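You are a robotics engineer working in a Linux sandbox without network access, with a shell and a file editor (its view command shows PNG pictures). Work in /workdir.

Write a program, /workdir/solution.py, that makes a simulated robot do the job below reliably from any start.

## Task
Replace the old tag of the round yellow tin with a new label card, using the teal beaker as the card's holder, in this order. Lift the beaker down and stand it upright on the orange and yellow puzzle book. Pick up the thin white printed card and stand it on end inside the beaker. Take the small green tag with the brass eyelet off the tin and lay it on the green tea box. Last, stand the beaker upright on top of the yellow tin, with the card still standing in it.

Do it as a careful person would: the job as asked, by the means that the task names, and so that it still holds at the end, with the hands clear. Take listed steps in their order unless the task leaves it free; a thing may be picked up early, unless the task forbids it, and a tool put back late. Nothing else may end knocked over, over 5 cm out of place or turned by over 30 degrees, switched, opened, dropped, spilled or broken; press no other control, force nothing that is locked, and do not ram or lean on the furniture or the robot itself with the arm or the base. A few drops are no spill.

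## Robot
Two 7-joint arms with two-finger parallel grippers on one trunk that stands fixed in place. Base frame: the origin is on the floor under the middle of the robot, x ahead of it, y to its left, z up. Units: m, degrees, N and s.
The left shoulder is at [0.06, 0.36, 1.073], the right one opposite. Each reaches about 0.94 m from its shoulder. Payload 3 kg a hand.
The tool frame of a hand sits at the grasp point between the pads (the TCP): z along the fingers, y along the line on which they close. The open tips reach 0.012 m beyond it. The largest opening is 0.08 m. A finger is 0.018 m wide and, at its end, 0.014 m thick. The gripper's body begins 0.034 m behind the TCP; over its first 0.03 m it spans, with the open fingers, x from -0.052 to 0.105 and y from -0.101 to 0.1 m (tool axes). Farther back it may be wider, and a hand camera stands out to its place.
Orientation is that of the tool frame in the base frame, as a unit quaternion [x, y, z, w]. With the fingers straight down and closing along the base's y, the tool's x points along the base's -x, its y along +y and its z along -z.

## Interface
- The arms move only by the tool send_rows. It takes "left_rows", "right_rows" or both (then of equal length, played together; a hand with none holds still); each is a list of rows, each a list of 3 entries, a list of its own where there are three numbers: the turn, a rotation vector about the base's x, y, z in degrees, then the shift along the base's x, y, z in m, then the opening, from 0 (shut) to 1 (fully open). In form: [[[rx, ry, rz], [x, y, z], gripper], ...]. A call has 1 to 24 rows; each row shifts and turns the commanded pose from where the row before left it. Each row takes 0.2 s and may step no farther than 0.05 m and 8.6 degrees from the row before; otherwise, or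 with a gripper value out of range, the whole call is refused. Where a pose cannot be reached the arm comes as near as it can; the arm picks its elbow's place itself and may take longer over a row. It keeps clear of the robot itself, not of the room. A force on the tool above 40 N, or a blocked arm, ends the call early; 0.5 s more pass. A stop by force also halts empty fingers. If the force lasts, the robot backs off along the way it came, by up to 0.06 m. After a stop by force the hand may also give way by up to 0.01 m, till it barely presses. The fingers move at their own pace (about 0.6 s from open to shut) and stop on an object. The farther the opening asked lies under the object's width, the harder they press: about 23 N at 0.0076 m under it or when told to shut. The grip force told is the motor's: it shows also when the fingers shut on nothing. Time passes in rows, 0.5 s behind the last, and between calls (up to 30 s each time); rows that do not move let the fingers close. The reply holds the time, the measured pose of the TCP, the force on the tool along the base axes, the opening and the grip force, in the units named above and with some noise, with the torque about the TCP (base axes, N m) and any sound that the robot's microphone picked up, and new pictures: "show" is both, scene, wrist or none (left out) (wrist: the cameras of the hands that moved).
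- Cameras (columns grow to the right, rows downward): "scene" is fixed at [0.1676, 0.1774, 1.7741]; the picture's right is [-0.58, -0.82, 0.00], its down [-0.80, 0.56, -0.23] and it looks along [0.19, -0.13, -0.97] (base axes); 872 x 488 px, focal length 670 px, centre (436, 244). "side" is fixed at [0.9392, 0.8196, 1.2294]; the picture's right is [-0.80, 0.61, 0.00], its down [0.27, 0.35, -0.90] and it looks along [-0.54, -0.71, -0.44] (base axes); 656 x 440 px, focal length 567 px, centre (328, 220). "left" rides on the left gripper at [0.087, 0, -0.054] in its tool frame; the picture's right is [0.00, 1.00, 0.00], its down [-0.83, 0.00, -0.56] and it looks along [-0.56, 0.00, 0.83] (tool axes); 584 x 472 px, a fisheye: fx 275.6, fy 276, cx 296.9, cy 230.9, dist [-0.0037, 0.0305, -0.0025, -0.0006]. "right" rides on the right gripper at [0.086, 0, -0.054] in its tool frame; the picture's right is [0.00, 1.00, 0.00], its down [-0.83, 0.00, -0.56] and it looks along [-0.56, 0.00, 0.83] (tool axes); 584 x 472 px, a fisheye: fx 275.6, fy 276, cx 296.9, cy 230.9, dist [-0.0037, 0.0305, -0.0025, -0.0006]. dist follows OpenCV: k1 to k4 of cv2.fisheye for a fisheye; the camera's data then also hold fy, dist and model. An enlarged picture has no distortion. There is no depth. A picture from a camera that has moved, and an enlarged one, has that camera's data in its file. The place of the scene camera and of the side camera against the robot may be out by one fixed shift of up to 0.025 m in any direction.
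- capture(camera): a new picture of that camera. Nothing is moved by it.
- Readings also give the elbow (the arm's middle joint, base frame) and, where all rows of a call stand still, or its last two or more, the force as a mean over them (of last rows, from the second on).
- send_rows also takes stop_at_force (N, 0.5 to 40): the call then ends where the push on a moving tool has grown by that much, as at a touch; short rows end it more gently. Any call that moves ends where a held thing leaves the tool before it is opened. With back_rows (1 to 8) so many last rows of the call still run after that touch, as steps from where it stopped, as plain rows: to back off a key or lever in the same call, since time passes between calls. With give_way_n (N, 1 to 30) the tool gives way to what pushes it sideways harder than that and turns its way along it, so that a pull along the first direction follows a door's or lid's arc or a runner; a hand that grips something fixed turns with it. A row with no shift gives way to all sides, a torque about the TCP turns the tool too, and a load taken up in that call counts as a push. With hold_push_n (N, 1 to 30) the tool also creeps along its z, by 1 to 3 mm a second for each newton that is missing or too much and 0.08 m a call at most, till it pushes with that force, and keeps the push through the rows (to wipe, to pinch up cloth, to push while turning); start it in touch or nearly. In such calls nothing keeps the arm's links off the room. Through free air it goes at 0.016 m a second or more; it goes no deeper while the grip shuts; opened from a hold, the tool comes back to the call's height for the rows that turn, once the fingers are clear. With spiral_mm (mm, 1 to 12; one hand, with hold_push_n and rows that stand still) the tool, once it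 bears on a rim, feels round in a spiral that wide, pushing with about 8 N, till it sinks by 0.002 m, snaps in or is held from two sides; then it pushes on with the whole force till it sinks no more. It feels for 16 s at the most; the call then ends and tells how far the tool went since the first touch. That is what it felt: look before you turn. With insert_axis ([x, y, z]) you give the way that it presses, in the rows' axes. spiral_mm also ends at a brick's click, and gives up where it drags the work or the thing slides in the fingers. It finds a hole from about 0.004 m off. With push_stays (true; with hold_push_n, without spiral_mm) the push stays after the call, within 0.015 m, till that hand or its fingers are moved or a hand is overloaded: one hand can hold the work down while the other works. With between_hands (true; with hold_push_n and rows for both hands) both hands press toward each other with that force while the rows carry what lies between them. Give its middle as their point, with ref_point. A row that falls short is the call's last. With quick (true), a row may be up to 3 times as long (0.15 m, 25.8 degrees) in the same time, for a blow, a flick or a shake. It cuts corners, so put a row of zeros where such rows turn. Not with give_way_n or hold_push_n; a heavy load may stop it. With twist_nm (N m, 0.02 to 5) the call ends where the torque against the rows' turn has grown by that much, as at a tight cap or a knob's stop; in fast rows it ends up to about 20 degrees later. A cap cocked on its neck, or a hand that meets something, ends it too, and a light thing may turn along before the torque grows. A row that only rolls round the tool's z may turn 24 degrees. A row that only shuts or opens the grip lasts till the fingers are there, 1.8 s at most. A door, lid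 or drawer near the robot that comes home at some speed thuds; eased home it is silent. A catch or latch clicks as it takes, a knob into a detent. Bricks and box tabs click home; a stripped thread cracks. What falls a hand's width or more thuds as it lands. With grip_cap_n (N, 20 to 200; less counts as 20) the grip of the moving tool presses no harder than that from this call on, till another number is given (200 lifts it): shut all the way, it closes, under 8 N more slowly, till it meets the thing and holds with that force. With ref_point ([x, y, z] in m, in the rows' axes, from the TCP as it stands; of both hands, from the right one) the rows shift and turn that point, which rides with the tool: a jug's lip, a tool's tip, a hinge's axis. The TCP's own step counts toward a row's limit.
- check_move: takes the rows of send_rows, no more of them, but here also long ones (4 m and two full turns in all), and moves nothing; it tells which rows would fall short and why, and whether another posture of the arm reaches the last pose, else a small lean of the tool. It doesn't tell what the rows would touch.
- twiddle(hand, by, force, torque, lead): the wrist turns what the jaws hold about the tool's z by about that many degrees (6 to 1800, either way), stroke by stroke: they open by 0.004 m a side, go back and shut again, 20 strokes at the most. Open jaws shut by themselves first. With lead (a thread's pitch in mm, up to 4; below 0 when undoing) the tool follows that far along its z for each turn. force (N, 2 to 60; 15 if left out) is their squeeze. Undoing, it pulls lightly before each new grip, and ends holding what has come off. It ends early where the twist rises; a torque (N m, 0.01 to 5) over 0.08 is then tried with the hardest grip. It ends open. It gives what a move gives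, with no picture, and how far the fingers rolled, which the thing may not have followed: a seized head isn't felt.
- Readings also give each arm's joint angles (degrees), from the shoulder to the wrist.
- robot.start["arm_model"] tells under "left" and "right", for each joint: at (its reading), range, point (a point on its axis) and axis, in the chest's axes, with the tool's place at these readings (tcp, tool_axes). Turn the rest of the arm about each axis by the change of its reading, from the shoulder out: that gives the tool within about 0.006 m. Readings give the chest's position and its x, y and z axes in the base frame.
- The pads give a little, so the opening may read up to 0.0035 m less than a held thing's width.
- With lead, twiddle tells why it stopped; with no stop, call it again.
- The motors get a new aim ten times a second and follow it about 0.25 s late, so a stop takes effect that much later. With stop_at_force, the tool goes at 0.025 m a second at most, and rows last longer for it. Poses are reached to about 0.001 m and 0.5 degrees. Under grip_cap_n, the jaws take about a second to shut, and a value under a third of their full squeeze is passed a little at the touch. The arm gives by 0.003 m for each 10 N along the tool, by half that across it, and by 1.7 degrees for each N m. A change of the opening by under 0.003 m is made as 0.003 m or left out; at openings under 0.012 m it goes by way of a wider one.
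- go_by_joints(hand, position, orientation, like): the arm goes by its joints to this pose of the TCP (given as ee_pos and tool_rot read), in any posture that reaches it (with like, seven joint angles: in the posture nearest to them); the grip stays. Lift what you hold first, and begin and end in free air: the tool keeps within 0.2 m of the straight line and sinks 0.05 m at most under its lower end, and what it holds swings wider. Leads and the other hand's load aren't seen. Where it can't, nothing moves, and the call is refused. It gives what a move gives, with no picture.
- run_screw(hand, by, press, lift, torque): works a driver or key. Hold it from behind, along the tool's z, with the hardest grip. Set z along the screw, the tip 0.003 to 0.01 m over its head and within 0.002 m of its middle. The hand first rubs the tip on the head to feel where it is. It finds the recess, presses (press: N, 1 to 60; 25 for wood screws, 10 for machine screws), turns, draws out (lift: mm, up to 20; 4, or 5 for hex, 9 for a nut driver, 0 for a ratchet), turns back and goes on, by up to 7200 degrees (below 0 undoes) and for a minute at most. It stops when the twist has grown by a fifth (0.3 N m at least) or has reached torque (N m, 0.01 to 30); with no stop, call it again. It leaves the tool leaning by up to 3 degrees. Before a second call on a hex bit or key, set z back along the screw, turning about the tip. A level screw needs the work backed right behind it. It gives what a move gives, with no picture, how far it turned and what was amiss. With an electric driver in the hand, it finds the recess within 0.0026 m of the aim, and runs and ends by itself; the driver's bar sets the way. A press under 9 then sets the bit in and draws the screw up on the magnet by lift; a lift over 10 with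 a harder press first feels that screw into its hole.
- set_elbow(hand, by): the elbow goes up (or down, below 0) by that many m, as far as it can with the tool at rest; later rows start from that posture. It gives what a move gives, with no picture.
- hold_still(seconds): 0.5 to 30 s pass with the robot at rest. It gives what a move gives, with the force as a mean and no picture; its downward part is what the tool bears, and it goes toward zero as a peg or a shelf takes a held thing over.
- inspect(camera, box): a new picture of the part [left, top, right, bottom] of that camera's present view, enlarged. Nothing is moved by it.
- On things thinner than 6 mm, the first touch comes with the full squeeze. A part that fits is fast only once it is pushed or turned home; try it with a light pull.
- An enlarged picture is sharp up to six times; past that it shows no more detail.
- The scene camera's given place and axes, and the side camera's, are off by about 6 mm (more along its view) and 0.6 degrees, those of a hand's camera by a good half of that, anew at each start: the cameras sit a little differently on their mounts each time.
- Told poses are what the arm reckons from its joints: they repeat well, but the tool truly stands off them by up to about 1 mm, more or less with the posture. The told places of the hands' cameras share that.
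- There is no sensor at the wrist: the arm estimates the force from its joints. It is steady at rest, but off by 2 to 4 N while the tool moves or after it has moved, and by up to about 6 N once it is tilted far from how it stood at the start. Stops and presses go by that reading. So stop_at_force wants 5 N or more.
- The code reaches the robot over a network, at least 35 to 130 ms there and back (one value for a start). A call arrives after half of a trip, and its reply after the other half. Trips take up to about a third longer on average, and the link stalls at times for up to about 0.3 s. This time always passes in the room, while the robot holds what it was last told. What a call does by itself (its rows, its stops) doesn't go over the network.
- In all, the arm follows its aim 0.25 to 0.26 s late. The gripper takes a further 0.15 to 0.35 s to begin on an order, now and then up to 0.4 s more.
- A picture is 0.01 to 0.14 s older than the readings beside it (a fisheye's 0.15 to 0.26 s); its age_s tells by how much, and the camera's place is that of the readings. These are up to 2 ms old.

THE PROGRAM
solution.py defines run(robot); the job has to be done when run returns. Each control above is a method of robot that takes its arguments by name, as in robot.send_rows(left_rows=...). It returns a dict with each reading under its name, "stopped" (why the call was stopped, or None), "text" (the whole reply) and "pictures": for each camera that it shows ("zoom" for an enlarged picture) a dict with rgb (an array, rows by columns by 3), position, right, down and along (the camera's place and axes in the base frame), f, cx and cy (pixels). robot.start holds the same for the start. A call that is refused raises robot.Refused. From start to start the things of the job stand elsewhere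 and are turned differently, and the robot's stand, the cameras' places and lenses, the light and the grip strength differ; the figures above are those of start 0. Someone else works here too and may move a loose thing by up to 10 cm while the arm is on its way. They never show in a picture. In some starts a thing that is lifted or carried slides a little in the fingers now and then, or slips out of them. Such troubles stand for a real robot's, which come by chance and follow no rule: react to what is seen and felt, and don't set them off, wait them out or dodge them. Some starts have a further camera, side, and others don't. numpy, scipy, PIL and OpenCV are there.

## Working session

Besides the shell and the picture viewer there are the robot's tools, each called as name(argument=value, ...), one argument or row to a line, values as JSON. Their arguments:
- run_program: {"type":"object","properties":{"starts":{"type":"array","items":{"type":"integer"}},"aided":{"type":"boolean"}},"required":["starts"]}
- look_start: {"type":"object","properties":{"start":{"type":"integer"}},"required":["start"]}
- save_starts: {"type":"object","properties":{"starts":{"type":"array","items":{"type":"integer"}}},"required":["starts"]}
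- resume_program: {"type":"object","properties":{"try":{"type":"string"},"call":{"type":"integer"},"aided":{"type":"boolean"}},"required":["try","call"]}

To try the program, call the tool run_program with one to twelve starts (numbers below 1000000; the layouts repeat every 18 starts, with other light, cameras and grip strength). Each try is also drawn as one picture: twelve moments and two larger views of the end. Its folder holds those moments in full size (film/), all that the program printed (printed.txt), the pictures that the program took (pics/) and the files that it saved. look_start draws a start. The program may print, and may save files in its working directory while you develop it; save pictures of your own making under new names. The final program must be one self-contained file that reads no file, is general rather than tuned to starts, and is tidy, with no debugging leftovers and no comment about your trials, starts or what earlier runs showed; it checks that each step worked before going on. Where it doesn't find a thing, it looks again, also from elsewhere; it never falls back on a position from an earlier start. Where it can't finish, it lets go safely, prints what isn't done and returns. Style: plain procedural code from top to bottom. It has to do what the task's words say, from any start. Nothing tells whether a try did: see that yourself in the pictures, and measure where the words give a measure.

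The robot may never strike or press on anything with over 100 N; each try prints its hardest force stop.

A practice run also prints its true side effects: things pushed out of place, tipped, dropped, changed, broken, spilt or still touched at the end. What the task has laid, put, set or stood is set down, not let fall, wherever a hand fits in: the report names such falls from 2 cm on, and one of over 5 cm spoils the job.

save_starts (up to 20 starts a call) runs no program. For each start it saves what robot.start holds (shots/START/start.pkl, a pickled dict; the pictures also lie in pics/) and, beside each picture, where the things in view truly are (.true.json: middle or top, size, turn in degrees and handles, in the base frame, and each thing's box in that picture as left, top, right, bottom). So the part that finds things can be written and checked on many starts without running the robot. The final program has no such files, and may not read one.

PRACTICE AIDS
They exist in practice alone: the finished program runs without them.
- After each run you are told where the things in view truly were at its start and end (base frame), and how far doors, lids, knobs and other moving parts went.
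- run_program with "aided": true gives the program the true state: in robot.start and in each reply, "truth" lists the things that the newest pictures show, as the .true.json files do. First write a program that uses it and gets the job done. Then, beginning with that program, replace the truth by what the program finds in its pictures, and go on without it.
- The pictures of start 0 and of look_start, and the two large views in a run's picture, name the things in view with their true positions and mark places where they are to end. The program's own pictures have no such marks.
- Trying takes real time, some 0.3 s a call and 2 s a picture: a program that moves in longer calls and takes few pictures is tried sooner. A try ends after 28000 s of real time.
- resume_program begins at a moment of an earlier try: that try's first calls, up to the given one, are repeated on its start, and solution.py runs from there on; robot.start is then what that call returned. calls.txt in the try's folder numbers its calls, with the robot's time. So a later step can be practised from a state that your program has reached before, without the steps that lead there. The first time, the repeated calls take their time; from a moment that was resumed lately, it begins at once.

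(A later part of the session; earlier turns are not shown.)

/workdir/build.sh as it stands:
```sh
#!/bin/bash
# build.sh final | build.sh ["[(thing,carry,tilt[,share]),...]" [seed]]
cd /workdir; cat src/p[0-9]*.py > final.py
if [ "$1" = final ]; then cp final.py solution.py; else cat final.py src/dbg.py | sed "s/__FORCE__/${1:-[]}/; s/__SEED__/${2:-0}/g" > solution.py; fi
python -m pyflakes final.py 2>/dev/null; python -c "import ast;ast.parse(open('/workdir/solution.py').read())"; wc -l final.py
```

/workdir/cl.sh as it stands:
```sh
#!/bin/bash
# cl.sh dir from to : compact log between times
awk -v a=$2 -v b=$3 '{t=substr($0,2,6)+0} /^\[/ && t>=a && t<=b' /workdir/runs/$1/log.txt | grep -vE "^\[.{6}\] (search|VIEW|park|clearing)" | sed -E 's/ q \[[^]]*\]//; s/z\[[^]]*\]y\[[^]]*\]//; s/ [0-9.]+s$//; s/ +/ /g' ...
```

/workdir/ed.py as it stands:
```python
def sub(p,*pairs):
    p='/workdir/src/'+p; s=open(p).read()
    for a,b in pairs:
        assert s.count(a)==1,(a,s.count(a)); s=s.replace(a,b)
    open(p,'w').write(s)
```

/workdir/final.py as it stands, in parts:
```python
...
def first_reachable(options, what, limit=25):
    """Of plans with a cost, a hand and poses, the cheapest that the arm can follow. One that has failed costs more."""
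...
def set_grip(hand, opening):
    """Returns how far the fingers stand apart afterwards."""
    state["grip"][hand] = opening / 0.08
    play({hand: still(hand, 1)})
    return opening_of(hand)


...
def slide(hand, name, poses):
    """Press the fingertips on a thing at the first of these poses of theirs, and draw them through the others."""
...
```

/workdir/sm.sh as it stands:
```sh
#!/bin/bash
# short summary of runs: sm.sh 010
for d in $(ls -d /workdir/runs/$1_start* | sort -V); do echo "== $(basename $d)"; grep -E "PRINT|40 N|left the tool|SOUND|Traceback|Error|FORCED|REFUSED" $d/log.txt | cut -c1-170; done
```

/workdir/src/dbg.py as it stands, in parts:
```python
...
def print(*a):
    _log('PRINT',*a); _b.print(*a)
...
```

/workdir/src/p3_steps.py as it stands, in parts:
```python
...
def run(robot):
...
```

```bash
cd /workdir && cat src/p3_steps.py
```

```text
# ---------------------------------------------------------------- the beaker

def beaker_grasp(beaker, hand, swing, tilt, roll=0, along=0.037):
    """The hand's pose with the pads just under the rim and room left for the card, and the way out from there."""
    axis = beaker["axes"][:, 2]
    if upright(beaker):
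        axes = righting(axis).T @ pointing(azimuth(hand, beaker["middle"]) + swing, tilt)
        grasp = beaker["middle"] + (0.037 if "card" in state["done"] else 0.033) * axis
        return (grasp, axes, axis) if tilt <= 30 else (grasp - 0.006 * axes[:, 2], axes, -axes[:, 2])
    axes = Rotation.from_rotvec(roll * axis, degrees=True).as_matrix() @ pointing(heading(axis) + swing, tilt)
    return beaker["middle"] + along * axis - 0.003 * axes[:, 2], axes, -axes[:, 2]


def pose_to_stand_beaker(held, spot, swing):
    """The hand's pose that has the held beaker upright with its foot on the spot."""
    axis = held["axes"][:, 2]
    axes = pointing(azimuth(held["hand"], spot) + swing, lean(axis * [1, 1, -1]) * -np.sign(axis[0]))
    axes = righting(axes @ axis) @ axes
    return spot + 0.05 * UP - axes @ held["middle"], axes


def pose_to_lay_beaker(held, spot, swing):
    """The hand's pose that has the held beaker lying on the spot, its mouth turned by swing from the shoulder."""
    axes = held["from"][1]
    axes = turn("z", azimuth(held["hand"], spot) + 180 + swing - heading(axes @ held["axes"][:, 2])) @ axes
    return spot + 0.032 * UP - axes @ held["middle"], axes


def best_beaker_move(ways, pose_at, spots, limit=25):
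    """Each way is a cost, a grip and a swing at the goal; each hand has its spot to bring the beaker to."""
    beaker, space, options = place_of("beaker"), free_space("beaker"), []
    for (cost, grip, swing), hand in product(ways, HANDS):
        grasp, axes, out = beaker_grasp(beaker, hand, *grip)
        goal, goal_axes = pose_at(in_hand(hand, beaker, grasp, axes), spots[hand], swing)
        options.append({
            "hand": hand, "grip": grip, "swing": swing, "spot": spots[hand], "pose at": pose_at,
            "poses": [(grasp + 0.15 * out, axes), (grasp, axes),
                      (goal + 0.05 * UP, goal_axes), (goal - 0.01 * UP, goal_axes)],
            "cost": cost + stretch(hand, grasp, goal) + crowding(space, goal, goal_axes)
            + max(crowding(space, grasp + back * out, axes, opening=0.08) for back in (0, 0.03, 0.06))})
    return first_reachable(options, "beaker", limit)


def plan_beaker_move(support):
    """A way to stand the beaker on the support, or in the open if none is given.

    If it lies so that no hand can right it with ease, a way to lay it in the open.
    """
    clearings = {hand: clearing("beaker", 0.15, 0.2 * stretch(hand, MAP_GRID)) for hand in HANDS}
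    spots = dict.fromkeys(HANDS, top_of(support)) if support else clearings
    if upright(place_of("beaker")):
        grips = product((0, 30, -30, 60, -60, 90, -90), (20, 30, 8, 45, 55))
        ways = [(abs(swing) / 40 + abs(tilt - 20) / 10, (swing, tilt), 0) for swing, tilt in grips]
        return best_beaker_move(ways, pose_to_stand_beaker, spots)
    with suppress(Trouble):
        grips = product(((0, -45), (0, -35), (180, 30), (180, 15)), (0, 14, -14))
        ways = [(abs(roll) / 25 + abs(aside) / 100 + (45 - abs(tilt)) / 50, (swing, tilt, roll), swing + aside)
                for ((swing, tilt), roll), aside in product(grips, (0, 45, -45, 80, -80))]
        in_the_open = any(apart(place_of("beaker")["middle"], spot) < 0.05 for spot in clearings.values())
        return best_beaker_move(ways, pose_to_stand_beaker, spots, 25 if in_the_open else 12)
    grips = product((0, 180), (-35, -20, 0, 20), (0, 12, -12, 22, -22), (0.03, 0.0, -0.03))
    ways = [(abs(grip[2]) / 25 + abs(swing) / 90, grip, swing) for grip, swing in product(grips, (0, 90, -90, 180))]
    return best_beaker_move(ways, pose_to_lay_beaker, clearings)


def plan_beaker_stroke(goal):
    """A stroke of the fingertips over the lying beaker: lengthwise it slides with them, sideways it rolls half as far."""
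    beaker, space, options = place_of("beaker"), free_space("beaker"), []
    middle, across = beaker["middle"], unit(np.cross(UP, beaker["axes"][:, 2]))
    way = downhill(sliding_effort("beaker", goal), middle, 4)[-1] - middle
    way *= 0.02 / max(0.02, abs(way @ across))
    roll = (way @ across) * across
    for hand, swing, tilt in product(HANDS, range(-180, 180, 20), (0, 12, 24, 36)):
        axes = pointing(azimuth(hand, middle) + swing, tilt)
        tip = 0.012 * (axes[:, 2] + UP) + 0.009 * np.sign(tilt) * axes[:, 0]
        spots = middle + 0.032 * UP - tip + np.array([-roll / 2, way + roll / 2])
        options.append({
            "hand": hand, "way": [(spot, axes) for spot in spots],
            "poses": [(spots[0] + 0.15 * UP, axes)] + [(spot + 0.004 * UP, axes) for spot in spots],
            "cost": abs(swing) / 200 + tilt / 40 + stretch(hand, middle)
            + max(crowding(space, spot + 0.012 * UP, axes) for spot in spots)})
    return first_reachable(options, "beaker")


def beaker_is_hemmed_in():
    """Does it lie where a wide open hand would not get down round it?"""
    beaker, space = place_of("beaker"), free_space("beaker")
    grasps = [beaker_grasp(beaker, "left", swing, 0, along=0.0)[:2] for swing in (0, 180)]
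    return not upright(beaker) and min(crowding(space, *grasp, opening=0.1) for grasp in grasps) > 3


def free_fallen_beaker():
    """Draw a beaker that lies close to other things toward the open, till a hand has room."""
    goal = clearing("beaker", 0.15, 0.1 * apart(MAP_GRID, place_of("beaker")["middle"]))
    for _ in range(12):
        if not beaker_is_hemmed_in() or apart(place_of("beaker")["middle"], goal) < 0.02:
            break
        plan = plan_beaker_stroke(goal)
        hand = plan["hand"]
        park(other(hand))
        set_grip(hand, 0)
        slide(hand, "beaker", plan["way"])
        shift_hand(hand, 0.05 * UP)
        locate_beaker([look(hand)])


def pick_beaker(support):
    """Returns the plan for the move."""
    for _ in range(4):
        plan = plan_beaker_move(support)
        hand, views = plan["hand"], []
        park(other(hand))
        set_grip(hand, 0.08)
        for back, go in ((0.15, travel), (0.045, move)):
            grasp, axes, out = beaker_grasp(place_of("beaker"), hand, *plan["grip"])
            go(hand, grasp + back * out, axes)
            views.append(look(hand))
            if not locate_beaker(views):
                break
        else:
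            break
    else:
        raise Trouble("the beaker does not stay where it is")
    grasp, axes, out = beaker_grasp(place_of("beaker"), hand, *plan["grip"])
    move(hand, grasp + 0.045 * out, axes)
    if move(hand, grasp, axes, step=0.004, feel=8) and (hand_pose(hand)[0] - grasp) @ out > 0.004:
        raise Trouble("the hand met something on its way to the beaker")
    if not 0.052 < set_grip(hand, 0) < 0.075:
        raise Trouble("the fingers did not close on the beaker")
    take_hold(hand, "beaker")
    return plan


def beaker_has_slid(view, support):
    """Does the picture show that it has slid or swung in the fingers? If so, note how it hangs now."""
    doubt = 0.3 if support == "book" else 0.1  # over the book it mirrors the colours, which blurs its outline
    held, tcp, tool = state["held"], view["tcp"], view["tool"]
    guesses = [(swung @ held["axes"], tcp + swung @ (held["middle"] - drop * UP @ tool))
               for drop in (0, 0.015, 0.03) for swung in tool @ turn("y", [[0], [14], [-14], [28], [-28]])]
    seen = max((fit("beaker", [view], *guess, hanging=True) for guess in guesses), key=lambda pose: pose["score"])
    as_taken = likeness("beaker", [view], guesses[0][0], guesses[0][1][None], 0.002)[0]
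    now = in_hand(held["hand"], seen, tcp, tool)
    foot_shift = now["middle"] - held["middle"] - 0.05 * (now["axes"] - held["axes"])[:, 2]
    if seen["score"] < max(0.65, as_taken + doubt) or np.linalg.norm(foot_shift) < 0.008:
        return False
    held.update(axes=now["axes"], middle=now["middle"])
    return True


def put_beaker_aside(plan):
    put_down(*plan["pose at"](state["held"], plan["spot"], plan["swing"]))
    raise Trouble("the beaker had to be put in the open first")


def stand_beaker_on(support):
    plan = pick_beaker(support)
    hand = plan["hand"]
    if plan["pose at"] is pose_to_lay_beaker:
        put_beaker_aside(plan)
    for _ in range(6):
        position, axes = pose_to_stand_beaker(state["held"], top_of(support), plan["swing"])
        travel(hand, position + 0.05 * UP, axes)
        view, leaning = look(hand), lean(-axes[:, 2])
        if beaker_has_slid(view, support):
            continue
        if leaning > 35 or locate(support, [past_load(view)]):  # a hand that leans so far cannot see the support
            position, axes = pose_to_stand_beaker(state["held"], top_of(support), plan["swing"])
            if set_down(hand, position, axes):
                break
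    else:
        raise Trouble(f"the beaker found no footing on the {support}")
    let_go(0.08)
    shift_hand(hand, 0.14 * UP)
    if leaning > 25:
        move(hand, top_of("beaker") + 0.125 * UP, pointing(azimuth(hand, position), 20))
    view = look(hand)
    locate_beaker([view])
    with suppress(Trouble):
        locate(support, [without(view, corners_of("beaker", place_of("beaker")))], place_of(support)["middle"][2])
    if not stands_on(support, FOOTING[support]):
        raise Trouble(f"the beaker does not stand well on the {support}")
    if "card" in state["done"]:
        card_in_beaker(view)


# ---------------------------------------------------------------- the card

def level_hand(along, side):
    """Tool axes with the fingers along a level direction, closing up and down."""
    return np.column_stack([np.cross(side * UP, along), side * UP, along])


def pose_over_card(hand):
    middle = place_of("card")["middle"]
    yaw = azimuth(hand, middle)
    return middle + 0.15 * UP + 0.03 * direction(yaw), pointing(yaw)


def look_down_on_card(hand):
    park(other(hand))
    travel(hand, *pose_over_card(hand))
    return look(hand)


def slide_card_toward(hand, goal):
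    """Slide the card a stretch further over the table, round what is in the way."""
    card, space, options = place_of("card"), free_space("card"), []
    way = downhill(sliding_effort("card", goal), card["middle"], 8)[::2]
    for swing, offset in product(range(-180, 180, 15), product((0, -0.028, 0.028), (0, -0.014, 0.014), [0])):
        axes, spots = pointing(azimuth(hand, way[0]) + swing), way + card["axes"] @ offset
        options.append({
            "hand": hand, "way": [(spot, axes) for spot in spots],
            "poses": [(spots[0] + 0.15 * UP, axes)] + [(spot + 0.004 * UP, axes) for spot in spots],
            "cost": abs(swing) / 200 + 20 * np.linalg.norm(offset)
            + max(crowding(space, spot + 0.005 * UP, axes) for spot in spots)})
    plan = first_reachable(options, "card")
    set_grip(hand, 0)
    slide(hand, "card", plan["way"])


def slide_card_over_edge():
    """A card that lies flat cannot be pinched: slide it till its end sticks out over a side edge of the table."""
    top = state["table top"]
    to_side = 0.01 * np.minimum(top.cumsum(axis=1), top[:, ::-1].cumsum(axis=1)[:, ::-1])
    goal = clearing("card", 0.08, 2 * abs(to_side - 0.09) + 0.2 * abs(MAP_GRID[..., 0] - 0.36))
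    outward = direction(90 * np.sign(goal[1]))
    for _ in range(20):
        far_hand = HANDS[int(place_of("card")["middle"][1] > 0)]
        options = [{"hand": hand, "poses": [pose_over_card(hand)] * 2, "cost": 0.5 * (hand == far_hand)} for hand in HANDS]
        hand = first_reachable(options, "card")["hand"]
        view = look_down_on_card(hand)
        if apart(place_of("card")["middle"], goal) > 0.08:
            locate("card", [view])
            slide_card_toward(hand, goal)
            continue
        locate("card", [view], state["table"])
        middle, askew = place_of("card")["middle"], wrap(heading(place_of("card")["axes"][:, 0]) - 90, 180)
        state["perch"] = table_edge(view, middle, outward) - 0.03 * outward
        if abs(askew) < 8 and (middle - state["perch"]) @ outward > 0.001:
            return park(hand)
        set_grip(hand, 0.04)
        slide(hand, "card", [(middle, pointing(askew)), (middle, DOWN), (state["perch"] + 0.01 * outward, DOWN)])
    raise Trouble("the card does not slide to the table's edge")


def free_fallen_card():
    """Take the beaker away from a card that lies by it or may lean on it, and bring a card that lies flat to an edge."""
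    card = state["places"].get("card")
    state["card missed"] = 0 if card else state["card missed"] + 1
    fallen = card and card["middle"][2] < state["table"] + 0.1
    if "book" in state["done"]:
        if state["card missed"] in (2, 3) or fallen and apart(card["middle"], top_of("beaker")) < 0.1:
            put_beaker_aside(pick_beaker(None))
    if fallen:
        slide_card_over_edge()


def pinch_card_end(card, hand, axes, overhang):
    """Pinch the end that sticks out, draw the card further out, and take it again deep between the pads."""
    along = axes[:, 2]
    grasp = card["middle"] - 0.0465 * along + 0.0005 * UP
    draw = np.clip(0.0305 - overhang, 0.0, 0.018)
    move(hand, grasp - 0.025 * along, axes)
    if draw > 0.003:
        move(hand, grasp, axes, step=0.008)
        set_grip(hand, 0)
        move(hand, grasp + 0.002 * UP, axes)
        move(hand, grasp + 0.002 * UP - draw * along, axes, step=0.006)
        grasp, card["middle"] = grasp - draw * along, card["middle"] - draw * along
        move(hand, grasp, axes)
        set_grip(hand, 0.02)
    move(hand, grasp + 0.018 * along, axes, step=0.008)
    set_grip(hand, 0)


def pick_card():
    for _ in range(4):
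        card, space, rim = place_of("card"), free_space("card"), top_of("beaker")
        options = []
        for hand, end, side in product(HANDS, (1, -1), (1, -1)):
            along = end * unit(card["axes"][:, 0] * [1, 1, 0])
            axes, grasp = level_hand(along, side), card["middle"] - 0.0465 * along
            above = pointing(azimuth(hand, card["middle"]))
            options.append({
                "hand": hand, "axes": axes, "above": above,
                "poses": [(card["middle"] + 0.15 * UP, above), (grasp - 0.03 * along + 0.17 * UP, axes),
                          (grasp - 0.03 * along, axes), (grasp, axes), (grasp + 0.12 * UP, axes),
                          (rim + 0.09 * UP, pointing(azimuth(hand, rim)))],
                "cost": Rotation.from_matrix(axes @ above.T).magnitude() + apart(rim, SHOULDER[hand])
                + crowding(space, grasp - 0.03 * along, axes)})
        plan = first_reachable(options, "card")
        hand = plan["hand"]
        set_grip(hand, 0.02)
        far = look_down_on_card(hand)
        if not locate("card", [far]):
            continue
        card = place_of("card")
        along = unit(card["axes"][:, 0] * [1, 1, 0]) * np.sign(card["axes"][:, 0] @ plan["axes"][:, 2])
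        axes = level_hand(along, np.sign(plan["axes"][2, 1]))
        ready = card["middle"] - 0.0765 * along
        move(hand, ready + 0.17 * UP, axes)
        if not reachable(hand, [(ready, axes), (ready + 0.03 * along, axes)]):
            flip_wrist(hand)
        move(hand, ready + 0.04 * UP, axes)
        near = look(hand)
        card = fit("card", [far, near], card["axes"], card["middle"])
        if likeness("card", [near], card["axes"], card["middle"][None], 0.002)[0] > 0.5:
            break
        shift_hand(hand, 0.13 * UP)
    else:
        raise Trouble("the card does not stay where it is")
    state["places"]["card"] = card
    if state["perch"] is None or apart(card["middle"], state["perch"]) > 0.03:
        state["perch"] = card["middle"]
    pinch_card_end(card, hand, axes, 0.0125 + (state["perch"] - card["middle"]) @ along)
    take_hold(hand, "card")
    shift_hand(hand, 0.02 * UP, step=0.01)
    travel(hand, card["middle"] + 0.13 * UP, plan["above"])


def lower_card_into_beaker():
    """The other hand's camera looks on from the side, to tell how the card sits in the fingers."""
    hand = state["held"]["hand"]
    helper = other(hand)
    facing = -65 if helper == "left" else 90
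    for _ in range(5):
        rim = top_of("beaker")
        axes = pointing(azimuth(hand, rim) + wrap(facing + 90 - azimuth(hand, rim), 180))
        travel(hand, rim + 0.1 * UP, axes)
        if not locate_beaker([past_load(look(hand))]):
            park(helper)
            continue
        middle, rim = place_of("beaker")["middle"], top_of("beaker")
        travel(helper, rim - 0.27 * direction(facing) + 0.17 * UP, pointing(facing, 25))
        beside = look(helper)
        error = middle - fit("beaker", [beside], np.eye(3), middle, keep_level=True)["middle"]
        sight = unit(middle - beside["eye"])
        if np.linalg.norm(error) > 0.015:
            continue
        beside["eye"] = beside["eye"] + error - sight * (error @ sight)
        card = card_in_fingers(beside, *hand_pose(hand))
        if card["score"] < 0.78:  # not seen well: go by how it was taken
            card = {"axes": np.eye(3), "middle": state["held"]["middle"]}
        axes = righting(-axes @ card["axes"][:, 2]) @ axes
        position = rim + (0.0425 - 0.073) * UP - axes @ card["middle"]
        move(hand, position + 0.083 * UP, axes)
        if not move(hand, position, axes, step=0.005, feel=5) or hand_pose(hand)[0][2] < position[2] + 0.015:
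            break
    else:
        raise Trouble("the card does not go into the beaker")


def pinch_card_in_beaker():
    """A card that has fallen into the beaker is taken by its upper edge, to be stood down properly."""
    hand = min(HANDS, key=lambda hand: stretch(hand, top_of("beaker")))
    yaw = natural = azimuth(hand, top_of("beaker"))
    park(other(hand))
    set_grip(hand, 0.012)
    for height in (0.14, 0.1):
        travel(hand, top_of("beaker") + height * UP, pointing(yaw))
        edge = card_in_beaker(look(hand))
        yaw = natural + wrap(edge["yaw"] - natural, 180)
    grasp = np.r_[edge["middle"][:2], top_of("beaker")[2] - 0.003]
    move(hand, grasp + 0.035 * UP, pointing(yaw))
    move(hand, grasp, step=0.002, feel=5)
    set_grip(hand, 0)
    state["places"]["card"] = {"middle": grasp - 0.04 * UP, "axes": pointing(yaw) @ turn("y", 90) @ turn("x", 90)}
    take_hold(hand, "card")
    shift_hand(hand, 0.012 * UP, step=0.004)
    shift_hand(hand, -0.011 * UP, step=0.002, feel=5)


def card_in_beaker(view):
    """The upper edge of the card in the beaker."""
    locate_beaker([view])
    edge = card_top_edge([view], place_of("beaker"))
    if edge["score"] < 1.2:
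        state["done"].discard("card")
        raise Trouble("the card is not to be seen in the beaker")
    return edge


def put_card_in_beaker():
    if "card" in state["places"]:
        pick_card()
        lower_card_into_beaker()
    else:
        pinch_card_in_beaker()
    hand = state["held"]["hand"]
    let_go(0.008)
    del state["places"]["card"]
    shift_hand(hand, 0.04 * UP, step=0.01)
    shift_hand(hand, 0.1 * UP)
    card_in_beaker(look(hand))


# ---------------------------------------------------------------- the tag

def pick_tag():
    for _ in range(4):
        space = free_space("tag")
        grasp, goal = place_of("tag")["middle"] + 0.0152 * UP, top_of("tea box") + 0.017 * UP
        options = []
        for hand, tilt, swing in product(HANDS, (0, 6, 11), range(-180, 180, 15)):
            axes, goal_axes = pointing(azimuth(hand, grasp) + swing, tilt), pointing(azimuth(hand, goal), tilt)
            options.append({
                "hand": hand, "axes": axes,
                "poses": [(grasp + 0.13 * UP, axes), (grasp, axes),
                          (goal + 0.08 * UP, goal_axes), (goal - 0.01 * UP, goal_axes)],
                "cost": tilt / 10 + abs(swing) / 60 + crowding(space, grasp, axes) + stretch(hand, grasp, goal)})
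        plan = first_reachable(options, "tag")
        hand, axes = plan["hand"], plan["axes"]
        park(other(hand))
        set_grip(hand, 0.032)
        travel(hand, grasp + 0.13 * UP, axes)
        far = look(hand)
        if locate("tag", [far]):
            move(hand, place_of("tag")["middle"] + 0.05 * UP, axes)
            if locate("tag", [far, look(hand)]):
                break
    else:
        raise Trouble("the tag does not stay where it is")
    grasp = place_of("tag")["middle"] + 0.0152 * UP
    move(hand, grasp + 0.014 * UP, axes)
    if move(hand, grasp, axes, step=0.002, feel=6) and hand_pose(hand)[0][2] > grasp[2] + 0.004:
        raise Trouble("the hand met something on its way down to the tag")
    if not 0.008 < set_grip(hand, 0) < 0.018:
        raise Trouble("the fingers did not close on the eyelet")
    take_hold(hand, "tag")


def pose_to_lay_tag():
    """The hand's pose that has the held tag flat on the middle of the tea box, squared with it."""
    held, top = state["held"], top_of("tea box")
    axes = held["from"][1]
    axes = turn("z", azimuth(held["hand"], top) - heading(axes[:, 1]) + 90) @ axes
    axes = turn("z", wrap(heading(place_of("tea box")["axes"][:, 0]) - heading(axes @ held["axes"][:, 0]), 90)) @ axes
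    return top + (TAG_BASE + 0.0015) * UP - axes @ held["middle"], axes


def lay_tag_on_tea_box():
    pick_tag()
    hand = state["held"]["hand"]
    for _ in range(4):
        position, axes = pose_to_lay_tag()
        travel(hand, position + 0.05 * UP + 0.02 * direction(azimuth(hand, position)), axes)
        if locate("tea box", [past_load(look(hand))]) and set_down(hand, *pose_to_lay_tag()):
            break
    else:
        raise Trouble("the tag found no footing on the tea box")
    let_go(0.03)
    shift_hand(hand, 0.1 * UP)
    find_tag_on_tea_box([look(hand)], 0.6)
    if not lies_on_tea_box(0.02):
        raise Trouble("the tag does not lie on the tea box")


# ---------------------------------------------------------------- the job

def back_off():
    """After trouble: put back what is held, and bring both hands out from among the things."""
    if state["held"]:
        put_down(*state["held"]["from"])
    for hand in HANDS:
        position, axes = hand_pose(hand)
        if position[2] < 0.95:
            set_grip(hand, min(0.08, opening_of(hand) + 0.012))
            back = position - 0.035 * axes[:, 2] * (abs(axes[2, 2]) < 0.5)
            play({hand: rows_through(hand, [(back, axes), (back + 0.08 * UP, axes)], 0.035)})


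def review():
    """Take back the steps that the survey shows to be undone."""
    done, places = state["done"], state["places"]
    if "card" in places:
        done -= {"card", "tin"}
    if "tag" in places and not lies_on_tea_box(0.03):
        done -= {"tag"}
    if "beaker" in places and not stands_on("tin", 0.03):
        done -= {"tin"}
    if "beaker" in places and "card" not in done and not stands_on("book", 0.06):
        done -= {"book", "tin"}


def run(robot):
    state.clear()
    state.update({
        "robot": robot, "readings": dict(robot.start), "grip": {hand: 1.0 for hand in HANDS}, "cameras": {},
        "table": None, "clutter": None, "stand": None, "perch": None, "card missed": 0,
        "places": {}, "held": None, "done": set(), "plans": [], "failed": [],
    })
    done = state["done"]
    for round_number in range(ROUNDS):
        try:
            back_off()
            survey(round_number)
            review()
            if len(done) == len(STEPS):
                break
            with suppress(Trouble):  # a beaker that cannot be drawn out may still be grasped where it lies
                free_fallen_beaker()
            back_off()
            if "card" not in done:
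                free_fallen_card()
            for step in STEPS:
                if step not in done:
                    if step == "card":
                        put_card_in_beaker()
                    elif step == "tag":
                        lay_tag_on_tea_box()
                    else:
                        stand_beaker_on(step)
                    done.add(step)
                    park(*HANDS)
        except (Trouble, robot.Refused) as trouble:
            print("Trouble:", trouble)
            state["failed"] += state["plans"][-1:]
            state["plans"].clear()
    with suppress(Trouble, robot.Refused):
        back_off()
        park(*HANDS)
    for step, words in STEPS.items():
        if step not in done:
            print("Not done:", words)
```

```bash
cd /workdir && ./cl.sh 059_start2 480 600 220
```

```text
[ 480.8] move left [ 0.309 -0.0877 0.6323] {'step': 0.002, 'feel': 6} -> True at [ 0.3099 -0.0873 0.6433] F [1.2, 1.4, 0.0] o 0.0
[ 487.8] move left [ 0.3695 -0.0183 0.6932] -> False at [ 0.3701 -0.0171 0.6906] F [1.0, 2.1, 1.4] o 0.0
[ 487.8] slide left card . -> None 
[ 487.8] check right hand would fall short: row 1, 2 (row 1: the arm would meet the other arm; short by 0.157 m and 9.0 degrees; no clear posture reaches the last pose from here)
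[ 487.8] first_reachable . card -> plan left cost 0.50 
[ 494.8] travel left [ 0.4005 -0.0347 0.7803] -> None at [ 0.4003 -0.0366 0.7809] F [1.6, 1.8, -0.6] o 0.0
[ 496.1] locate card . -> True [ 0.3721 -0.0239 0.6304] yaw 112.9 lean 0.0 s 1.00 TRUE err [0.1 0.1 0.4]
[ 496.1] first_reachable . card -> plan left cost 3.08 
[ 500.6] set_grip left 0 -> 0.0 
[ 506.5] move left [ 0.3721 -0.0239 0.6754] -> False at [ 0.3712 -0.0235 0.6755] F [0.4, 2.9, 0.6] o 0.0
[ 506.5] travel left [ 0.3721 -0.0239 0.6754] -> None at [ 0.3712 -0.0235 0.6755] F [0.4, 2.9, 0.6] o 0.0
[ 506.5] STOP call 48 stopped in row 18 (left hand): the force on the tool passed its limit at 40 N (the readings are from after the
[ 510.8] move left [ 0.3721 -0.0239 0.6324] {'step': 0.002, 'feel': 6} -> True at [ 0.3714 -0.0239 0.6434] F [1.1, 1.5, 1.7] o 0.0
[ 518.2] move left [0.4421 0.0558 0.6932] -> False at [0.4418 0.0565 0.691 ] F [2.4, 1.2, -0.2] o 0.0
[ 518.2] slide left card . -> None 
[ 518.2] first_reachable . card -> plan left cost 0.00 
[ 519.6] move left [0.4418 0.0565 0.7724] -> False at [0.4423 0.0563 0.7718] F [1.9, 1.0, -0.5] o 0.0
[ 525.9] move left [0.4663 0.0371 0.7804] -> False at [0.4655 0.037 0.7809] F [0.8, 3.6, 1.7] o 0.0
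[ 525.9] travel left [0.4663 0.0371 0.7804] -> None at [0.4655 0.037 0.7809] F [0.8, 3.6, 1.7] o 0.0
[ 527.1] locate card . -> True [0.441 0.0529 0.6302] yaw 110.8 lean 0.0 s 1.00 TRUE err [ 1. -0.1 0.2]
[ 527.1] first_reachable . card -> plan left cost 3.10 
[ 531.7] set_grip left 0 -> 0.0 
[ 532.5] move left [0.4656 0.0372 0.8022] -> False at [0.466 0.0374 0.802 ] F [0.7, 0.9, 0.3] o 0.0
[ 536.0] move left [0.454 0.0579 0.6752] -> False at [0.455 0.0576 0.6757] F [1.3, 1.8, 1.8] o 0.0
[ 536.0] travel left [0.454 0.0579 0.6752] -> None at [0.455 0.0576 0.6757] F [1.3, 1.8, 1.8] o 0.0
[ 536.0] STOP call 62 stopped in row 19 (left hand): touch l
[ 540.4] move left [0.454 0.0579 0.6322] {'step': 0.002, 'feel': 6} -> True at [0.4543 0.0575 0.6433] F [0.5, 1.4, -0.2] o 0.0
[ 542.3] STOP call 64 stopped in row 15 (left hand): the force on the tool passed its limit at 40 N (the readings are from after the
[ 547.2] move left [0.4416 0.1334 0.6931] -> False at [0.4414 0.1337 0.6937] F [-0.7, 1.9, -0.5] o 0.0
[ 547.2] slide left card . -> None 
[ 547.2] first_reachable . card -> plan left cost 0.00 
[ 548.7] move left [0.4414 0.1337 0.7719] -> False at [0.4414 0.134 0.7716] F [1.4, 1.8, -0.4] o 0.0
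[ 551.5] move left [0.4536 0.1129 0.7802] -> False at [0.4533 0.1124 0.7802] F [0.4, 2.5, 1.0] o 0.0
[ 551.5] travel left [0.4536 0.1129 0.7802] -> None at [0.4533 0.1124 0.7802] F [0.4, 2.5, 1.0] o 0.0
[ 552.8] locate card . -> True [0.4294 0.12 0.6302] yaw 113.9 lean 0.0 s 0.99 TRUE err [0.4 0. 0.2]
[ 552.8] first_reachable . card -> plan left cost 2.38 
[ 557.5] set_grip left 0 -> 0.0 
[ 558.4] move left [0.4534 0.1124 0.802 ] -> False at [0.4536 0.1125 0.8018] F [0.1, 2.0, 1.3] o 0.0
[ 560.9] move left [0.4294 0.12 0.6752] -> False at [0.4287 0.1198 0.6749] F [-0.1, 1.1, 1.4] o 0.0
[ 560.9] travel left [0.4294 0.12 0.6752] -> None at [0.4287 0.1198 0.6749] F [-0.1, 1.1, 1.4] o 0.0
[ 560.9] STOP call 76 stopped in row 19 (left hand): touch l
[ 565.4] move left [0.4294 0.12 0.6322] {'step': 0.002, 'feel': 6} -> True at [0.4293 0.1195 0.6433] F [1.2, 1.8, 3.3] o 0.0
[ 572.6] move left [0.37 0.1999 0.6932] -> False at [0.369 0.2006 0.6903] F [1.1, 1.2, -1.0] o 0.0
[ 572.6] slide left card . -> None 
[ 572.6] first_reachable . card -> plan left cost 0.00 
[ 573.9] move left [0.369 0.2006 0.7322] -> False at [0.3692 0.2008 0.7332] F [0.4, 2.9, 0.0] o 0.0
[ 575.0] travel left [0.3967 0.1867 0.7802] -> None at [0.3967 0.1871 0.7798] F [0.6, 0.7, -0.3] o 0.0
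[ 576.3] locate card . -> True [0.3766 0.1883 0.6301] yaw 113.5 lean 0.0 s 0.99 TRUE err [0.6 0.3 0.1]
[ 576.3] first_reachable . card -> plan left cost 0.51 
[ 581.6] set_grip left 0 -> 0.0 
[ 583.8] travel left [0.3894 0.1939 0.6751] -> None at [0.3889 0.1945 0.6746] F [-1.7, 1.8, 2.2] o 0.0
[ 583.8] STOP call 87 stopped in row 19 (left hand): touch l
[ 588.2] move left [0.3894 0.1939 0.6321] {'step': 0.002, 'feel': 6} -> True at [0.3894 0.1938 0.6433] F [0.0, 0.7, 1.6] o 0.0
[ 590.1] STOP call 89 stopped in row 11 (left hand): the force on the tool passed its limit at 40 N (the readings are from after the
[ 593.8] move left [0.3555 0.2275 0.693 ] -> False at [0.3551 0.2278 0.6937] F [-0.7, 3.5, -0.7] o 0.0
[ 593.8] slide left card . -> None 
[ 593.8] first_reachable . card -> plan left cost 0.00 
[ 596.1] travel left [0.3697 0.209 0.7801] -> None at [0.3701 0.2093 0.7796] F [1.3, 1.5, 1.0] o 0.0
[ 597.3] locate card . -> True [0.3465 0.2186 0.6299] yaw 117.8 lean 0.0 s 1.00 TRUE err [ 0.5 -0.4 -0.1]
[ 597.3] first_reachable . card -> plan left cost 0.07 
```

```bash
cd /workdir && ls runs/059_start2 && grep -nE "^ *(4[6-9]|50|6[2-5]|8[7-9]|90)\b" runs/059_start2/calls.txt | cut -c1-250; grep -E "STOP" runs/059_start2/log.txt | cut -c1-400; sed -n 1,80p src/dbg.py
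```

```text
calls.txt
film
film.png
log.txt
pics
printed.txt
solution.py
views.pkl
46:46 116.6 s send_rows
47:47 117.9 s send_rows
48:48 119.2 s send_rows
49:49 120.5 s send_rows
50:50 121.7 s send_rows
62:62 149.1 s send_rows
63:63 150.3 s send_rows
64:64 153.6 s send_rows
65:65 154.9 s send_rows
87:87 238.6 s send_rows
88:88 239.9 s send_rows
89:89 241.3 s send_rows
90:90 242.6 s send_rows
[ 448.1] STOP call 21 stopped in row 19 (left hand): touch l
[ 476.5] STOP call 35 stopped in row 18 (left hand): touch l
[ 506.5] STOP call 48 stopped in row 18 (left hand): the force on the tool passed its limit at 40 N (the readings are from after the
[ 536.0] STOP call 62 stopped in row 19 (left hand): touch l
[ 542.3] STOP call 64 stopped in row 15 (left hand): the force on the tool passed its limit at 40 N (the readings are from after the
[ 560.9] STOP call 76 stopped in row 19 (left hand): touch l
[ 583.8] STOP call 87 stopped in row 19 (left hand): touch l
[ 590.1] STOP call 89 stopped in row 11 (left hand): the force on the tool passed its limit at 40 N (the readings are from after the
[ 604.9] STOP call 98 stopped in row 19 (left hand): touch l
[ 626.7] STOP call 110 stopped in row 19 (left hand): touch l
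[ 648.1] STOP call 122 stopped in row 19 (left hand): touch l
[ 666.4] STOP call 133 stopped in row 18 (left hand): touch l
[ 685.1] STOP call 143 stopped in row 19 (left hand): touch l
[ 700.9] STOP call 152 stopped in row 19 (left hand): touch l
[ 742.8] STOP call 175 stopped in row 22 (left hand): touch l
[ 891.1] STOP call 252 stopped in row 24 (left hand): touch l


# ======== development only
import pickle as _pickle, time as _time, traceback as _tb, builtins as _b
_LOG=open('log.txt','w'); _VIEWS=[]; _T={}
_TN={'picnic beaker':'beaker','code card':'card','tarp tab with an open eyelet':'tag','mint tin':'tin','tea box':'tea box','puzzle book':'book'}
def _log(*a):
    _LOG.write(f"[{state.get('readings',{}).get('time_s',0):6.1f}] "+' '.join(str(x) for x in a)+'\n'); _LOG.flush()
def print(*a):
    _log('PRINT',*a); _b.print(*a)
def _f(x):
    if isinstance(x,dict) and 'middle' in x: return f"{np.round(x['middle'],4)} "+(f"yaw {heading(x['axes'][:,0]):.1f} lean {lean(x['axes'][:,2]):.1f}" if 'axes' in x else f"yaw {x.get('yaw')}")+f" s {x.get('score',0):.2f}"
    if isinstance(x,dict) and 'cost' in x: return f"plan {x['hand']} cost {x['cost']:.2f} {x.get('grip','')} {x.get('swing','')} "+(f"z {np.round(x['axes'][:,2],2)} y {np.round(x['axes'][:,1],2)}" if 'axes' in x else '')
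    if isinstance(x,np.ndarray) and x.shape==(3,3): return f"z{np.round(x[:,2],2)}y{np.round(x[:,1],2)}"
    if isinstance(x,np.ndarray) and x.size<=3: return str(np.round(x,4))
    if isinstance(x,(str,int,float,bool,type(None),np.bool_)): return str(x)
    return '.'
def _err(n,p):
    n={'eyelet':'tag','tea box top':'tea box'}.get(n,n)
    if n not in _T: return ''
    return f" TRUE err {np.round((p['middle']-np.array(_T[n]['centre'])+[0,0,.0053*(n=='tag')])*1000,1)}"
def _wrap(name):
    fn=globals()[name]
    def w(*a,**k):
        t=_time.time(); r=fn(*a,**k); extra=''
        if name in('move','travel','park'):
            h=a[0]; R=state['readings']; extra=f"at {np.round(hand_pose(h)[0],4)} q {np.round(R[h+'_joint angles']).astype(int).tolist()} F {R[h+'_wrist_force']} o {R[h+'_opening']}"
        if name=='locate': extra=_f(state['places'][a[0]])+_err(a[0],state['places'][a[0]])
        if name=='beaker_has_slid':
            v=a[0]; H=state['held']; p={'axes':v['tool']@H['axes'],'middle':v['tcp']+v['tool']@H['middle']}
            extra=_f(p)+_err('beaker',p)+f" true tilt {_T.get('beaker',{}).get('tilt')}"
        if name=='search' and r: extra=_err(a[0],r)
        if name=='survey': extra=f"table {state['table']:.4f} "+' | '.join(n+' '+_f(p) for n,p in state['places'].items()); _VIEWS.append({'survey':{k:state[k] for k in('places','clutter','table','table top','cameras')}})
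        _log(name,*[_f(x) for x in a],k or '','->',_f(r),extra,f"{_time.time()-t:.1f}s")
        return r
    globals()[name]=w
for _n in 'beaker_has_slid slide move travel park set_grip locate search survey first_reachable card_in_fingers card_top_edge set_down table_edge clearing take_hold let_go'.split(): _wrap(_n)
_raw=raw_view
def raw_view(reply,hand):
    v=_raw(reply,hand); _VIEWS.append({**v,'t':reply['time_s'],'truth':dict(_T)}); _log('VIEW',len(_VIEWS)-1,hand); return v
class _Robot:
    def __init__(s,r): s.r=r; s.start=r.start; s.Refused=r.Refused; s.n=0
    def __getattr__(s,k):
        def call(**kw):
            try: rep=getattr(s.r,k)(**kw)
            except s.Refused as e: _log('REFUSED',k,str(e)[:300]); raise
            s.n+=1
            for t in rep.get('truth') or []:
                if t['name'] in _TN: _T[_TN[t['name']]]=t
            if rep.get('stopped'): _log('STOP call',s.n,rep['stopped'][:110].replace('the force on the tool changed by as much as was asked; the commanded pose now','touch'))
            for l in rep['text'].split('\n'):
                if 'heard' in l: _log('SOUND',l)
            if k=='check_move' and 'every row' not in rep['text']: _log('check',rep['text'][:170].replace('\n',' '))
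            return rep
        return call
_run=run
def run(robot):
    try: _run(_Robot(robot))
    except Exception: _log(_tb.format_exc()); _b.print('CRASH',_tb.format_exc()[-300:])
    finally: _pickle.dump(_VIEWS,open('views.pkl','wb'))
# forced drops: FORCE is a list of (thing, number of its long carry, tilt); one entry is picked per start
_FORCE=__FORCE__
_carries={}; _plan={}
_travel=travel
def travel(hand,position,axes):
    if not _plan and _FORCE:
        rng=np.random.default_rng(int(state['robot'].start['pictures']['left']['rgb'].sum())+__SEED__)
        _plan.update(what=_FORCE[rng.integers(len(_FORCE))],share=rng.uniform(0.1,0.9),way=rng.uniform(0,360))
    if _plan and holds(hand) and apart(hand_pose(hand)[0],position)>0.15:
        name=state['held']['name']; _carries[name]=_carries.get(name,0)+1
        if (name,_carries[name])==_plan['what'][:2]:
            share=_plan['what'][3] if len(_plan['what'])>3 else _plan['share']
            _,spots,turns=min((route(hand,position,axes,b) for b in np.linspace(-0.24,0.24,13)),key=lambda w:w[0])
            k=int(share*len(spots)/2)*2
            move(hand,spots[0]); play({hand:rows_through(hand,list(zip(spots[2:k+1:2],turns[2:k+1:2])) or [(spots[0],turns[0])],0.04)})
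            if _plan['what'][2]:
              move(hand,spots[k]+0.04*UP)
              with suppress(Trouble): move(hand,spots[k]+0.04*UP,Rotation.from_rotvec(_plan['what'][2]*direction(_plan['way']),degrees=True).as_matrix()@turns[k])
            step=(spots[min(k+2,len(spots)-1)]-spots[k])*[1,1,0]
            o=min(1,(state['held']['width']+0.01)/0.08)
```

```bash
cd /workdir && python - <<'E'
from ed import sub
sub('src/p3_steps.py',('''    plan = first_reachable(options, "card")
    set_grip(hand, 0)
    slide(hand, "card", plan["way"])''','''    plan = first_reachable(options, "card")
    set_grip(hand, 0.012)
    slide(hand, "card", plan["way"])'''))
E
grep -n "CARD\b\|\"card\":" src/p0_head.py src/p1_see.py | head; ./build.sh; sed -n 80,120p src/dbg.py
```

```text
src/p0_head.py:17:    "card": "stand the card in the beaker",
src/p0_head.py:24:LANDING = {"beaker": (0.036, 0.01, 0.002), "card": (0.004, 0.0, 0.001), "tag": (0.011, 0.0, 0.0008)}
src/p0_head.py:110:    "card": [(block(0.085, 0.055, 0.0008), "white")],
src/p0_head.py:124:    "card": FLAT,
1489 final.py
            o=min(1,(state['held']['width']+0.01)/0.08)
            state['readings'].update(state['robot'].send_rows(**{hand+'_rows':[[[0,0,0],step.tolist(),o]]*2+[[[0,0,0],[0,0,0],o]]*4}))
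            _log('FORCED drop',_plan,'at',np.round(hand_pose(hand)[0],3)); state['grip'][hand]=o
            state['held']=None; raise Trouble('forced slip')
    return _travel(hand,position,axes)
# belief shifts: as if someone had moved things
def _shift(names):
    rng=state.setdefault('_rng',np.random.default_rng(int(state['robot'].start['pictures']['left']['rgb'].sum())+__SEED__))
    d=rng.uniform(0.05,0.1)*direction(rng.uniform(0,360)); t=turn('z',rng.uniform(-20,20))
    for n in names:
        if n in state['places']: state['places'][n]={**state['places'][n],'middle':state['places'][n]['middle']+d,'axes':t@state['places'][n]['axes']}
    _log('FORCED shift',names,np.round(d,3))
def _shifted(name,which):
    fn=globals()[name]
    def w(*a):
        key=(name,a)
        if _SHIFT and key not in state.setdefault('_seen',set()):
            state['_seen'].add(key)
            for names in which(*a): _shift(names)
        return fn(*a)
    globals()[name]=w
_SHIFT=_FORCE=='shift'
if _SHIFT: _FORCE=[]
_shifted('stand_beaker_on',lambda s:[['book']] if s=='book' else [['beaker'],['tin']])
_shifted('put_card_in_beaker',lambda:[['card'],['beaker']])
_shifted('lay_tag_on_tea_box',lambda:[['tag'],['tea box']])
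# resumed late in a try: the first three steps count as done
_survey=survey
def survey(n):
    _survey(n)
    if n==0 and state['robot'].start['time_s']>200:
        state['done'].update({'book','card','tag'})
        if _ONLY_SURVEY: raise SystemExit
_ONLY_SURVEY=FalseTraceback (most recent call last):
  File "<stdin>", line 2, in <module>
  File "/workdir/ed.py", line 2, in sub
    p='/workdir/src/'+p; s=open(p).read()
                           ~~~~^^^
FileNotFoundError: [Errno 2] No such file or directory: '/workdir/src/src/p3_steps.py'
```

resume_program(
  try="055_start2",
  call=144,
  aided=true,
)

```text
start 2: the program ran to its end; ended at 926 s after 269 calls; force stops 2, the hardest at 40 N; side effects: none; picture: runs/060_start2/film.png
truly, at the start (base frame, m): picnic beaker middle [0.48, 0.345, 0.755], turned -90.0 degrees; puzzle book middle [0.373, -0.324, 0.634], turned -82.0 degrees; code card middle [0.53, 0.125, 0.76], turned -90.0 degrees; tarp tab with an open eyelet middle [0.745, 0.151, 0.687], turned -90.0 degrees; tea box middle [0.48, 0.345, 0.667], turned -90.0 degrees; mint tin middle [0.745, 0.151, 0.655], turned -90.0 degrees; fan rotor middle [0.821, -0.319, 0.996], turned to 0.0 degrees (shut 0.0, open 360.0); cordless fan middle [0.822, -0.314, 0.867], turned -98.0 degrees; speaker key middle [0.762, -0.066, 0.716], slid to -0.0 (shut 0.0, open 0.003); candles box middle [0.53, 0.125, 0.695], turned -90.0 degrees
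truly, at the end (base frame, m): picnic beaker middle [0.746, 0.151, 0.73], turned -105.0 degrees; puzzle book middle [0.36, -0.302, 0.634], turned -89.0 degrees; code card middle [0.748, 0.152, 0.735], turned -137.0 degrees; tarp tab with an open eyelet middle [0.48, 0.344, 0.712], turned -90.0 degrees; tea box middle [0.48, 0.345, 0.667], turned -90.0 degrees; mint tin middle [0.745, 0.151, 0.655], turned -90.0 degrees
truly, parts that move: fan rotor turns from 0 (shut) to 360 (open) degrees: 0 at the start, 0 to 0 on the way, 0 at the end; speaker key slides from 0 (shut) to 3 (open) mm: -0 at the start, -0 to -0 on the way, -0 at the end; fan speed key slides from 0 (shut) to 3 (open) mm: -0 at the start, -0 to -0 on the way, -0 at the end
```

```bash
cd /workdir && python - <<'E'
from ed import sub
sub('p3_steps.py',('''    plan = first_reachable(options, "card")
    set_grip(hand, 0)
    slide(hand, "card", plan["way"])''','''    plan = first_reachable(options, "card")
    set_grip(hand, 0.012)
    slide(hand, "card", plan["way"])'''))
E
./build.sh; grep -n -B1 -A1 'set_grip(hand, 0.012)' solution.py; ./sm.sh 060
```

```text
1489 final.py
1181-    plan = first_reachable(options, "card")
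1182:    set_grip(hand, 0.012)
1183-    slide(hand, "card", plan["way"])
--
1322-    park(other(hand))
1323:    set_grip(hand, 0.012)
1324-    for height in (0.14, 0.1):
== 060_start2
[ 613.2] STOP call 101 stopped in row 6 (left hand): the force on the tool passed its limit at 40 N (the readings are from after the 
[ 628.2] STOP call 111 stopped in row 19 (left hand): the force on the tool passed its limit at 40 N (the readings are from after the
```

resume_program(
  try="055_start2",
  call=144,
  aided=true,
)

```text
start 2: the program ran to its end; ended at 984 s after 277 calls; force stops 0; side effects: none; picture: runs/061_start2/film.png
truly, at the start (base frame, m): picnic beaker middle [0.48, 0.345, 0.755], turned -90.0 degrees; puzzle book middle [0.373, -0.324, 0.634], turned -82.0 degrees; code card middle [0.53, 0.125, 0.76], turned -90.0 degrees; tarp tab with an open eyelet middle [0.745, 0.151, 0.687], turned -90.0 degrees; tea box middle [0.48, 0.345, 0.667], turned -90.0 degrees; mint tin middle [0.745, 0.151, 0.655], turned -90.0 degrees; fan rotor middle [0.821, -0.319, 0.996], turned to 0.0 degrees (shut 0.0, open 360.0); cordless fan middle [0.822, -0.314, 0.867], turned -98.0 degrees; speaker key middle [0.762, -0.066, 0.716], slid to -0.0 (shut 0.0, open 0.003); candles box middle [0.53, 0.125, 0.695], turned -90.0 degrees
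truly, at the end (base frame, m): picnic beaker middle [0.746, 0.15, 0.73], turned -105.0 degrees; puzzle book middle [0.36, -0.304, 0.634], turned -89.0 degrees; code card middle [0.747, 0.152, 0.735], turned -103.0 degrees; tarp tab with an open eyelet middle [0.482, 0.346, 0.712], turned -90.0 degrees; tea box middle [0.48, 0.345, 0.667], turned -90.0 degrees; mint tin middle [0.745, 0.151, 0.655], turned -90.0 degrees
truly, parts that move: fan rotor turns from 0 (shut) to 360 (open) degrees: 0 at the start, 0 to 0 on the way, 0 at the end; speaker key slides from 0 (shut) to 3 (open) mm: -0 at the start, -0 to -0 on the way, -0 at the end; fan speed key slides from 0 (shut) to 3 (open) mm: -0 at the start, -0 to -0 on the way, -0 at the end
Trouble: the fingertips did not meet the card
```

```bash
cd /workdir && ./sm.sh 061; t=$(grep PRINT runs/061_start2/log.txt | head -1 | cut -c2-7); python - <<E
import subprocess
t=float("$t")
print(subprocess.run(["./cl.sh","061_start2",str(t-45),str(t+2),"200"],capture_output=True,text=True).stdout)
E
grep -c "slide left\|slide right" runs/061_start2/log.txt
```

```text
== 061_start2
[ 453.2] PRINT Trouble: the fingertips did not meet the card
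[ 438.8] travel left [ 0.3243 -0.1793 0.7815] -> None at [ 0.3226 -0.1772 0.7827] F [-2.4, 2.3, 0.6] o 0.0798
[ 440.0] locate card . -> True [ 0.3121 -0.1521 0.6302] yaw 116.4 lean 0.0 s 0.99 TRUE err [ 1.1 -0.1 0.2]
[ 440.0] first_reachable . card -> plan left cost 3.44 
[ 446.1] set_grip left 0.012 -> 0.0123 
[ 448.2] travel left [ 0.312 -0.1834 0.6752] -> None at [ 0.3123 -0.1845 0.6752] F [2.3, 0.8, 1.8] o 0.0123
[ 448.2] STOP call 21 stopped in row 15 (left hand): touch l
[ 451.8] move left [ 0.312 -0.1834 0.6322] {'step': 0.002, 'feel': 6} -> True at [ 0.3126 -0.1834 0.6503] F [-1.0, 2.2, 2.2] o 0.0123
[ 451.8] STOP call 22 stopped in row 3 (left hand): touch li
[ 453.2] move left [ 0.312 -0.1834 0.6322] {'step': 0.002, 'feel': 6} -> True at [ 0.3126 -0.1835 0.6503] F [-0.2, 1.7, 1.0] o 0.0123
[ 453.2] PRINT Trouble: the fingertips did not meet the card
[ 454.4] set_grip left 0.024300000000000002 -> 0.0243 

11
```

resume_program(
  try="043_start123",
  call=134,
  aided=true,
)

```text
start 123: the program ran to its end; ended at 616 s after 142 calls; force stops 0; side effects: none; picture: runs/062_start123/film.png
truly, at the start (base frame, m): picnic beaker middle [0.48, 0.345, 0.755], turned -90.0 degrees; puzzle book middle [0.373, -0.324, 0.634], turned -82.0 degrees; code card middle [0.53, 0.125, 0.76], turned -90.0 degrees; tarp tab with an open eyelet middle [0.745, 0.151, 0.687], turned -90.0 degrees; tea box middle [0.48, 0.345, 0.667], turned -90.0 degrees; mint tin middle [0.745, 0.151, 0.655], turned -90.0 degrees; fan rotor middle [0.821, -0.319, 0.996], turned to 0.0 degrees (shut 0.0, open 360.0); cordless fan middle [0.822, -0.313, 0.867], turned -98.0 degrees; speaker key middle [0.762, -0.065, 0.716], slid to -0.0 (shut 0.0,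 open 0.003); candles box middle [0.53, 0.125, 0.695], turned -90.0 degrees; snack packet middle [0.456, -0.155, 0.64], turned -65.0 degrees; portable speaker middle [0.762, -0.065, 0.672], turned -98.0 degrees; leather handbag middle [0.612, -0.342, 0.717], turned -140.0 degrees
truly, at the end (base frame, m): picnic beaker middle [0.749, 0.151, 0.73], turned -152.0 degrees; puzzle book middle [0.373, -0.324, 0.634], turned -82.0 degrees; code card middle [0.752, 0.144, 0.735], turned -62.0 degrees; tarp tab with an open eyelet middle [0.48, 0.346, 0.712], turned 0.0 degrees; tea box middle [0.48, 0.345, 0.667], turned -90.0 degrees; mint tin middle [0.745, 0.151, 0.655], turned -90.0 degrees
truly, parts that move: fan rotor turns from 0 (shut) to 360 (open) degrees: 0 at the start, 0 to 0 on the way, 0 at the end; speaker key slides from 0 (shut) to 3 (open) mm: -0 at the start, -0 to -0 on the way, -0 at the end; fan speed key slides from 0 (shut) to 3 (open) mm: -0 at the start, -0 to -0 on the way, -0 at the end
Trouble: the beaker had to be put in the open first
```

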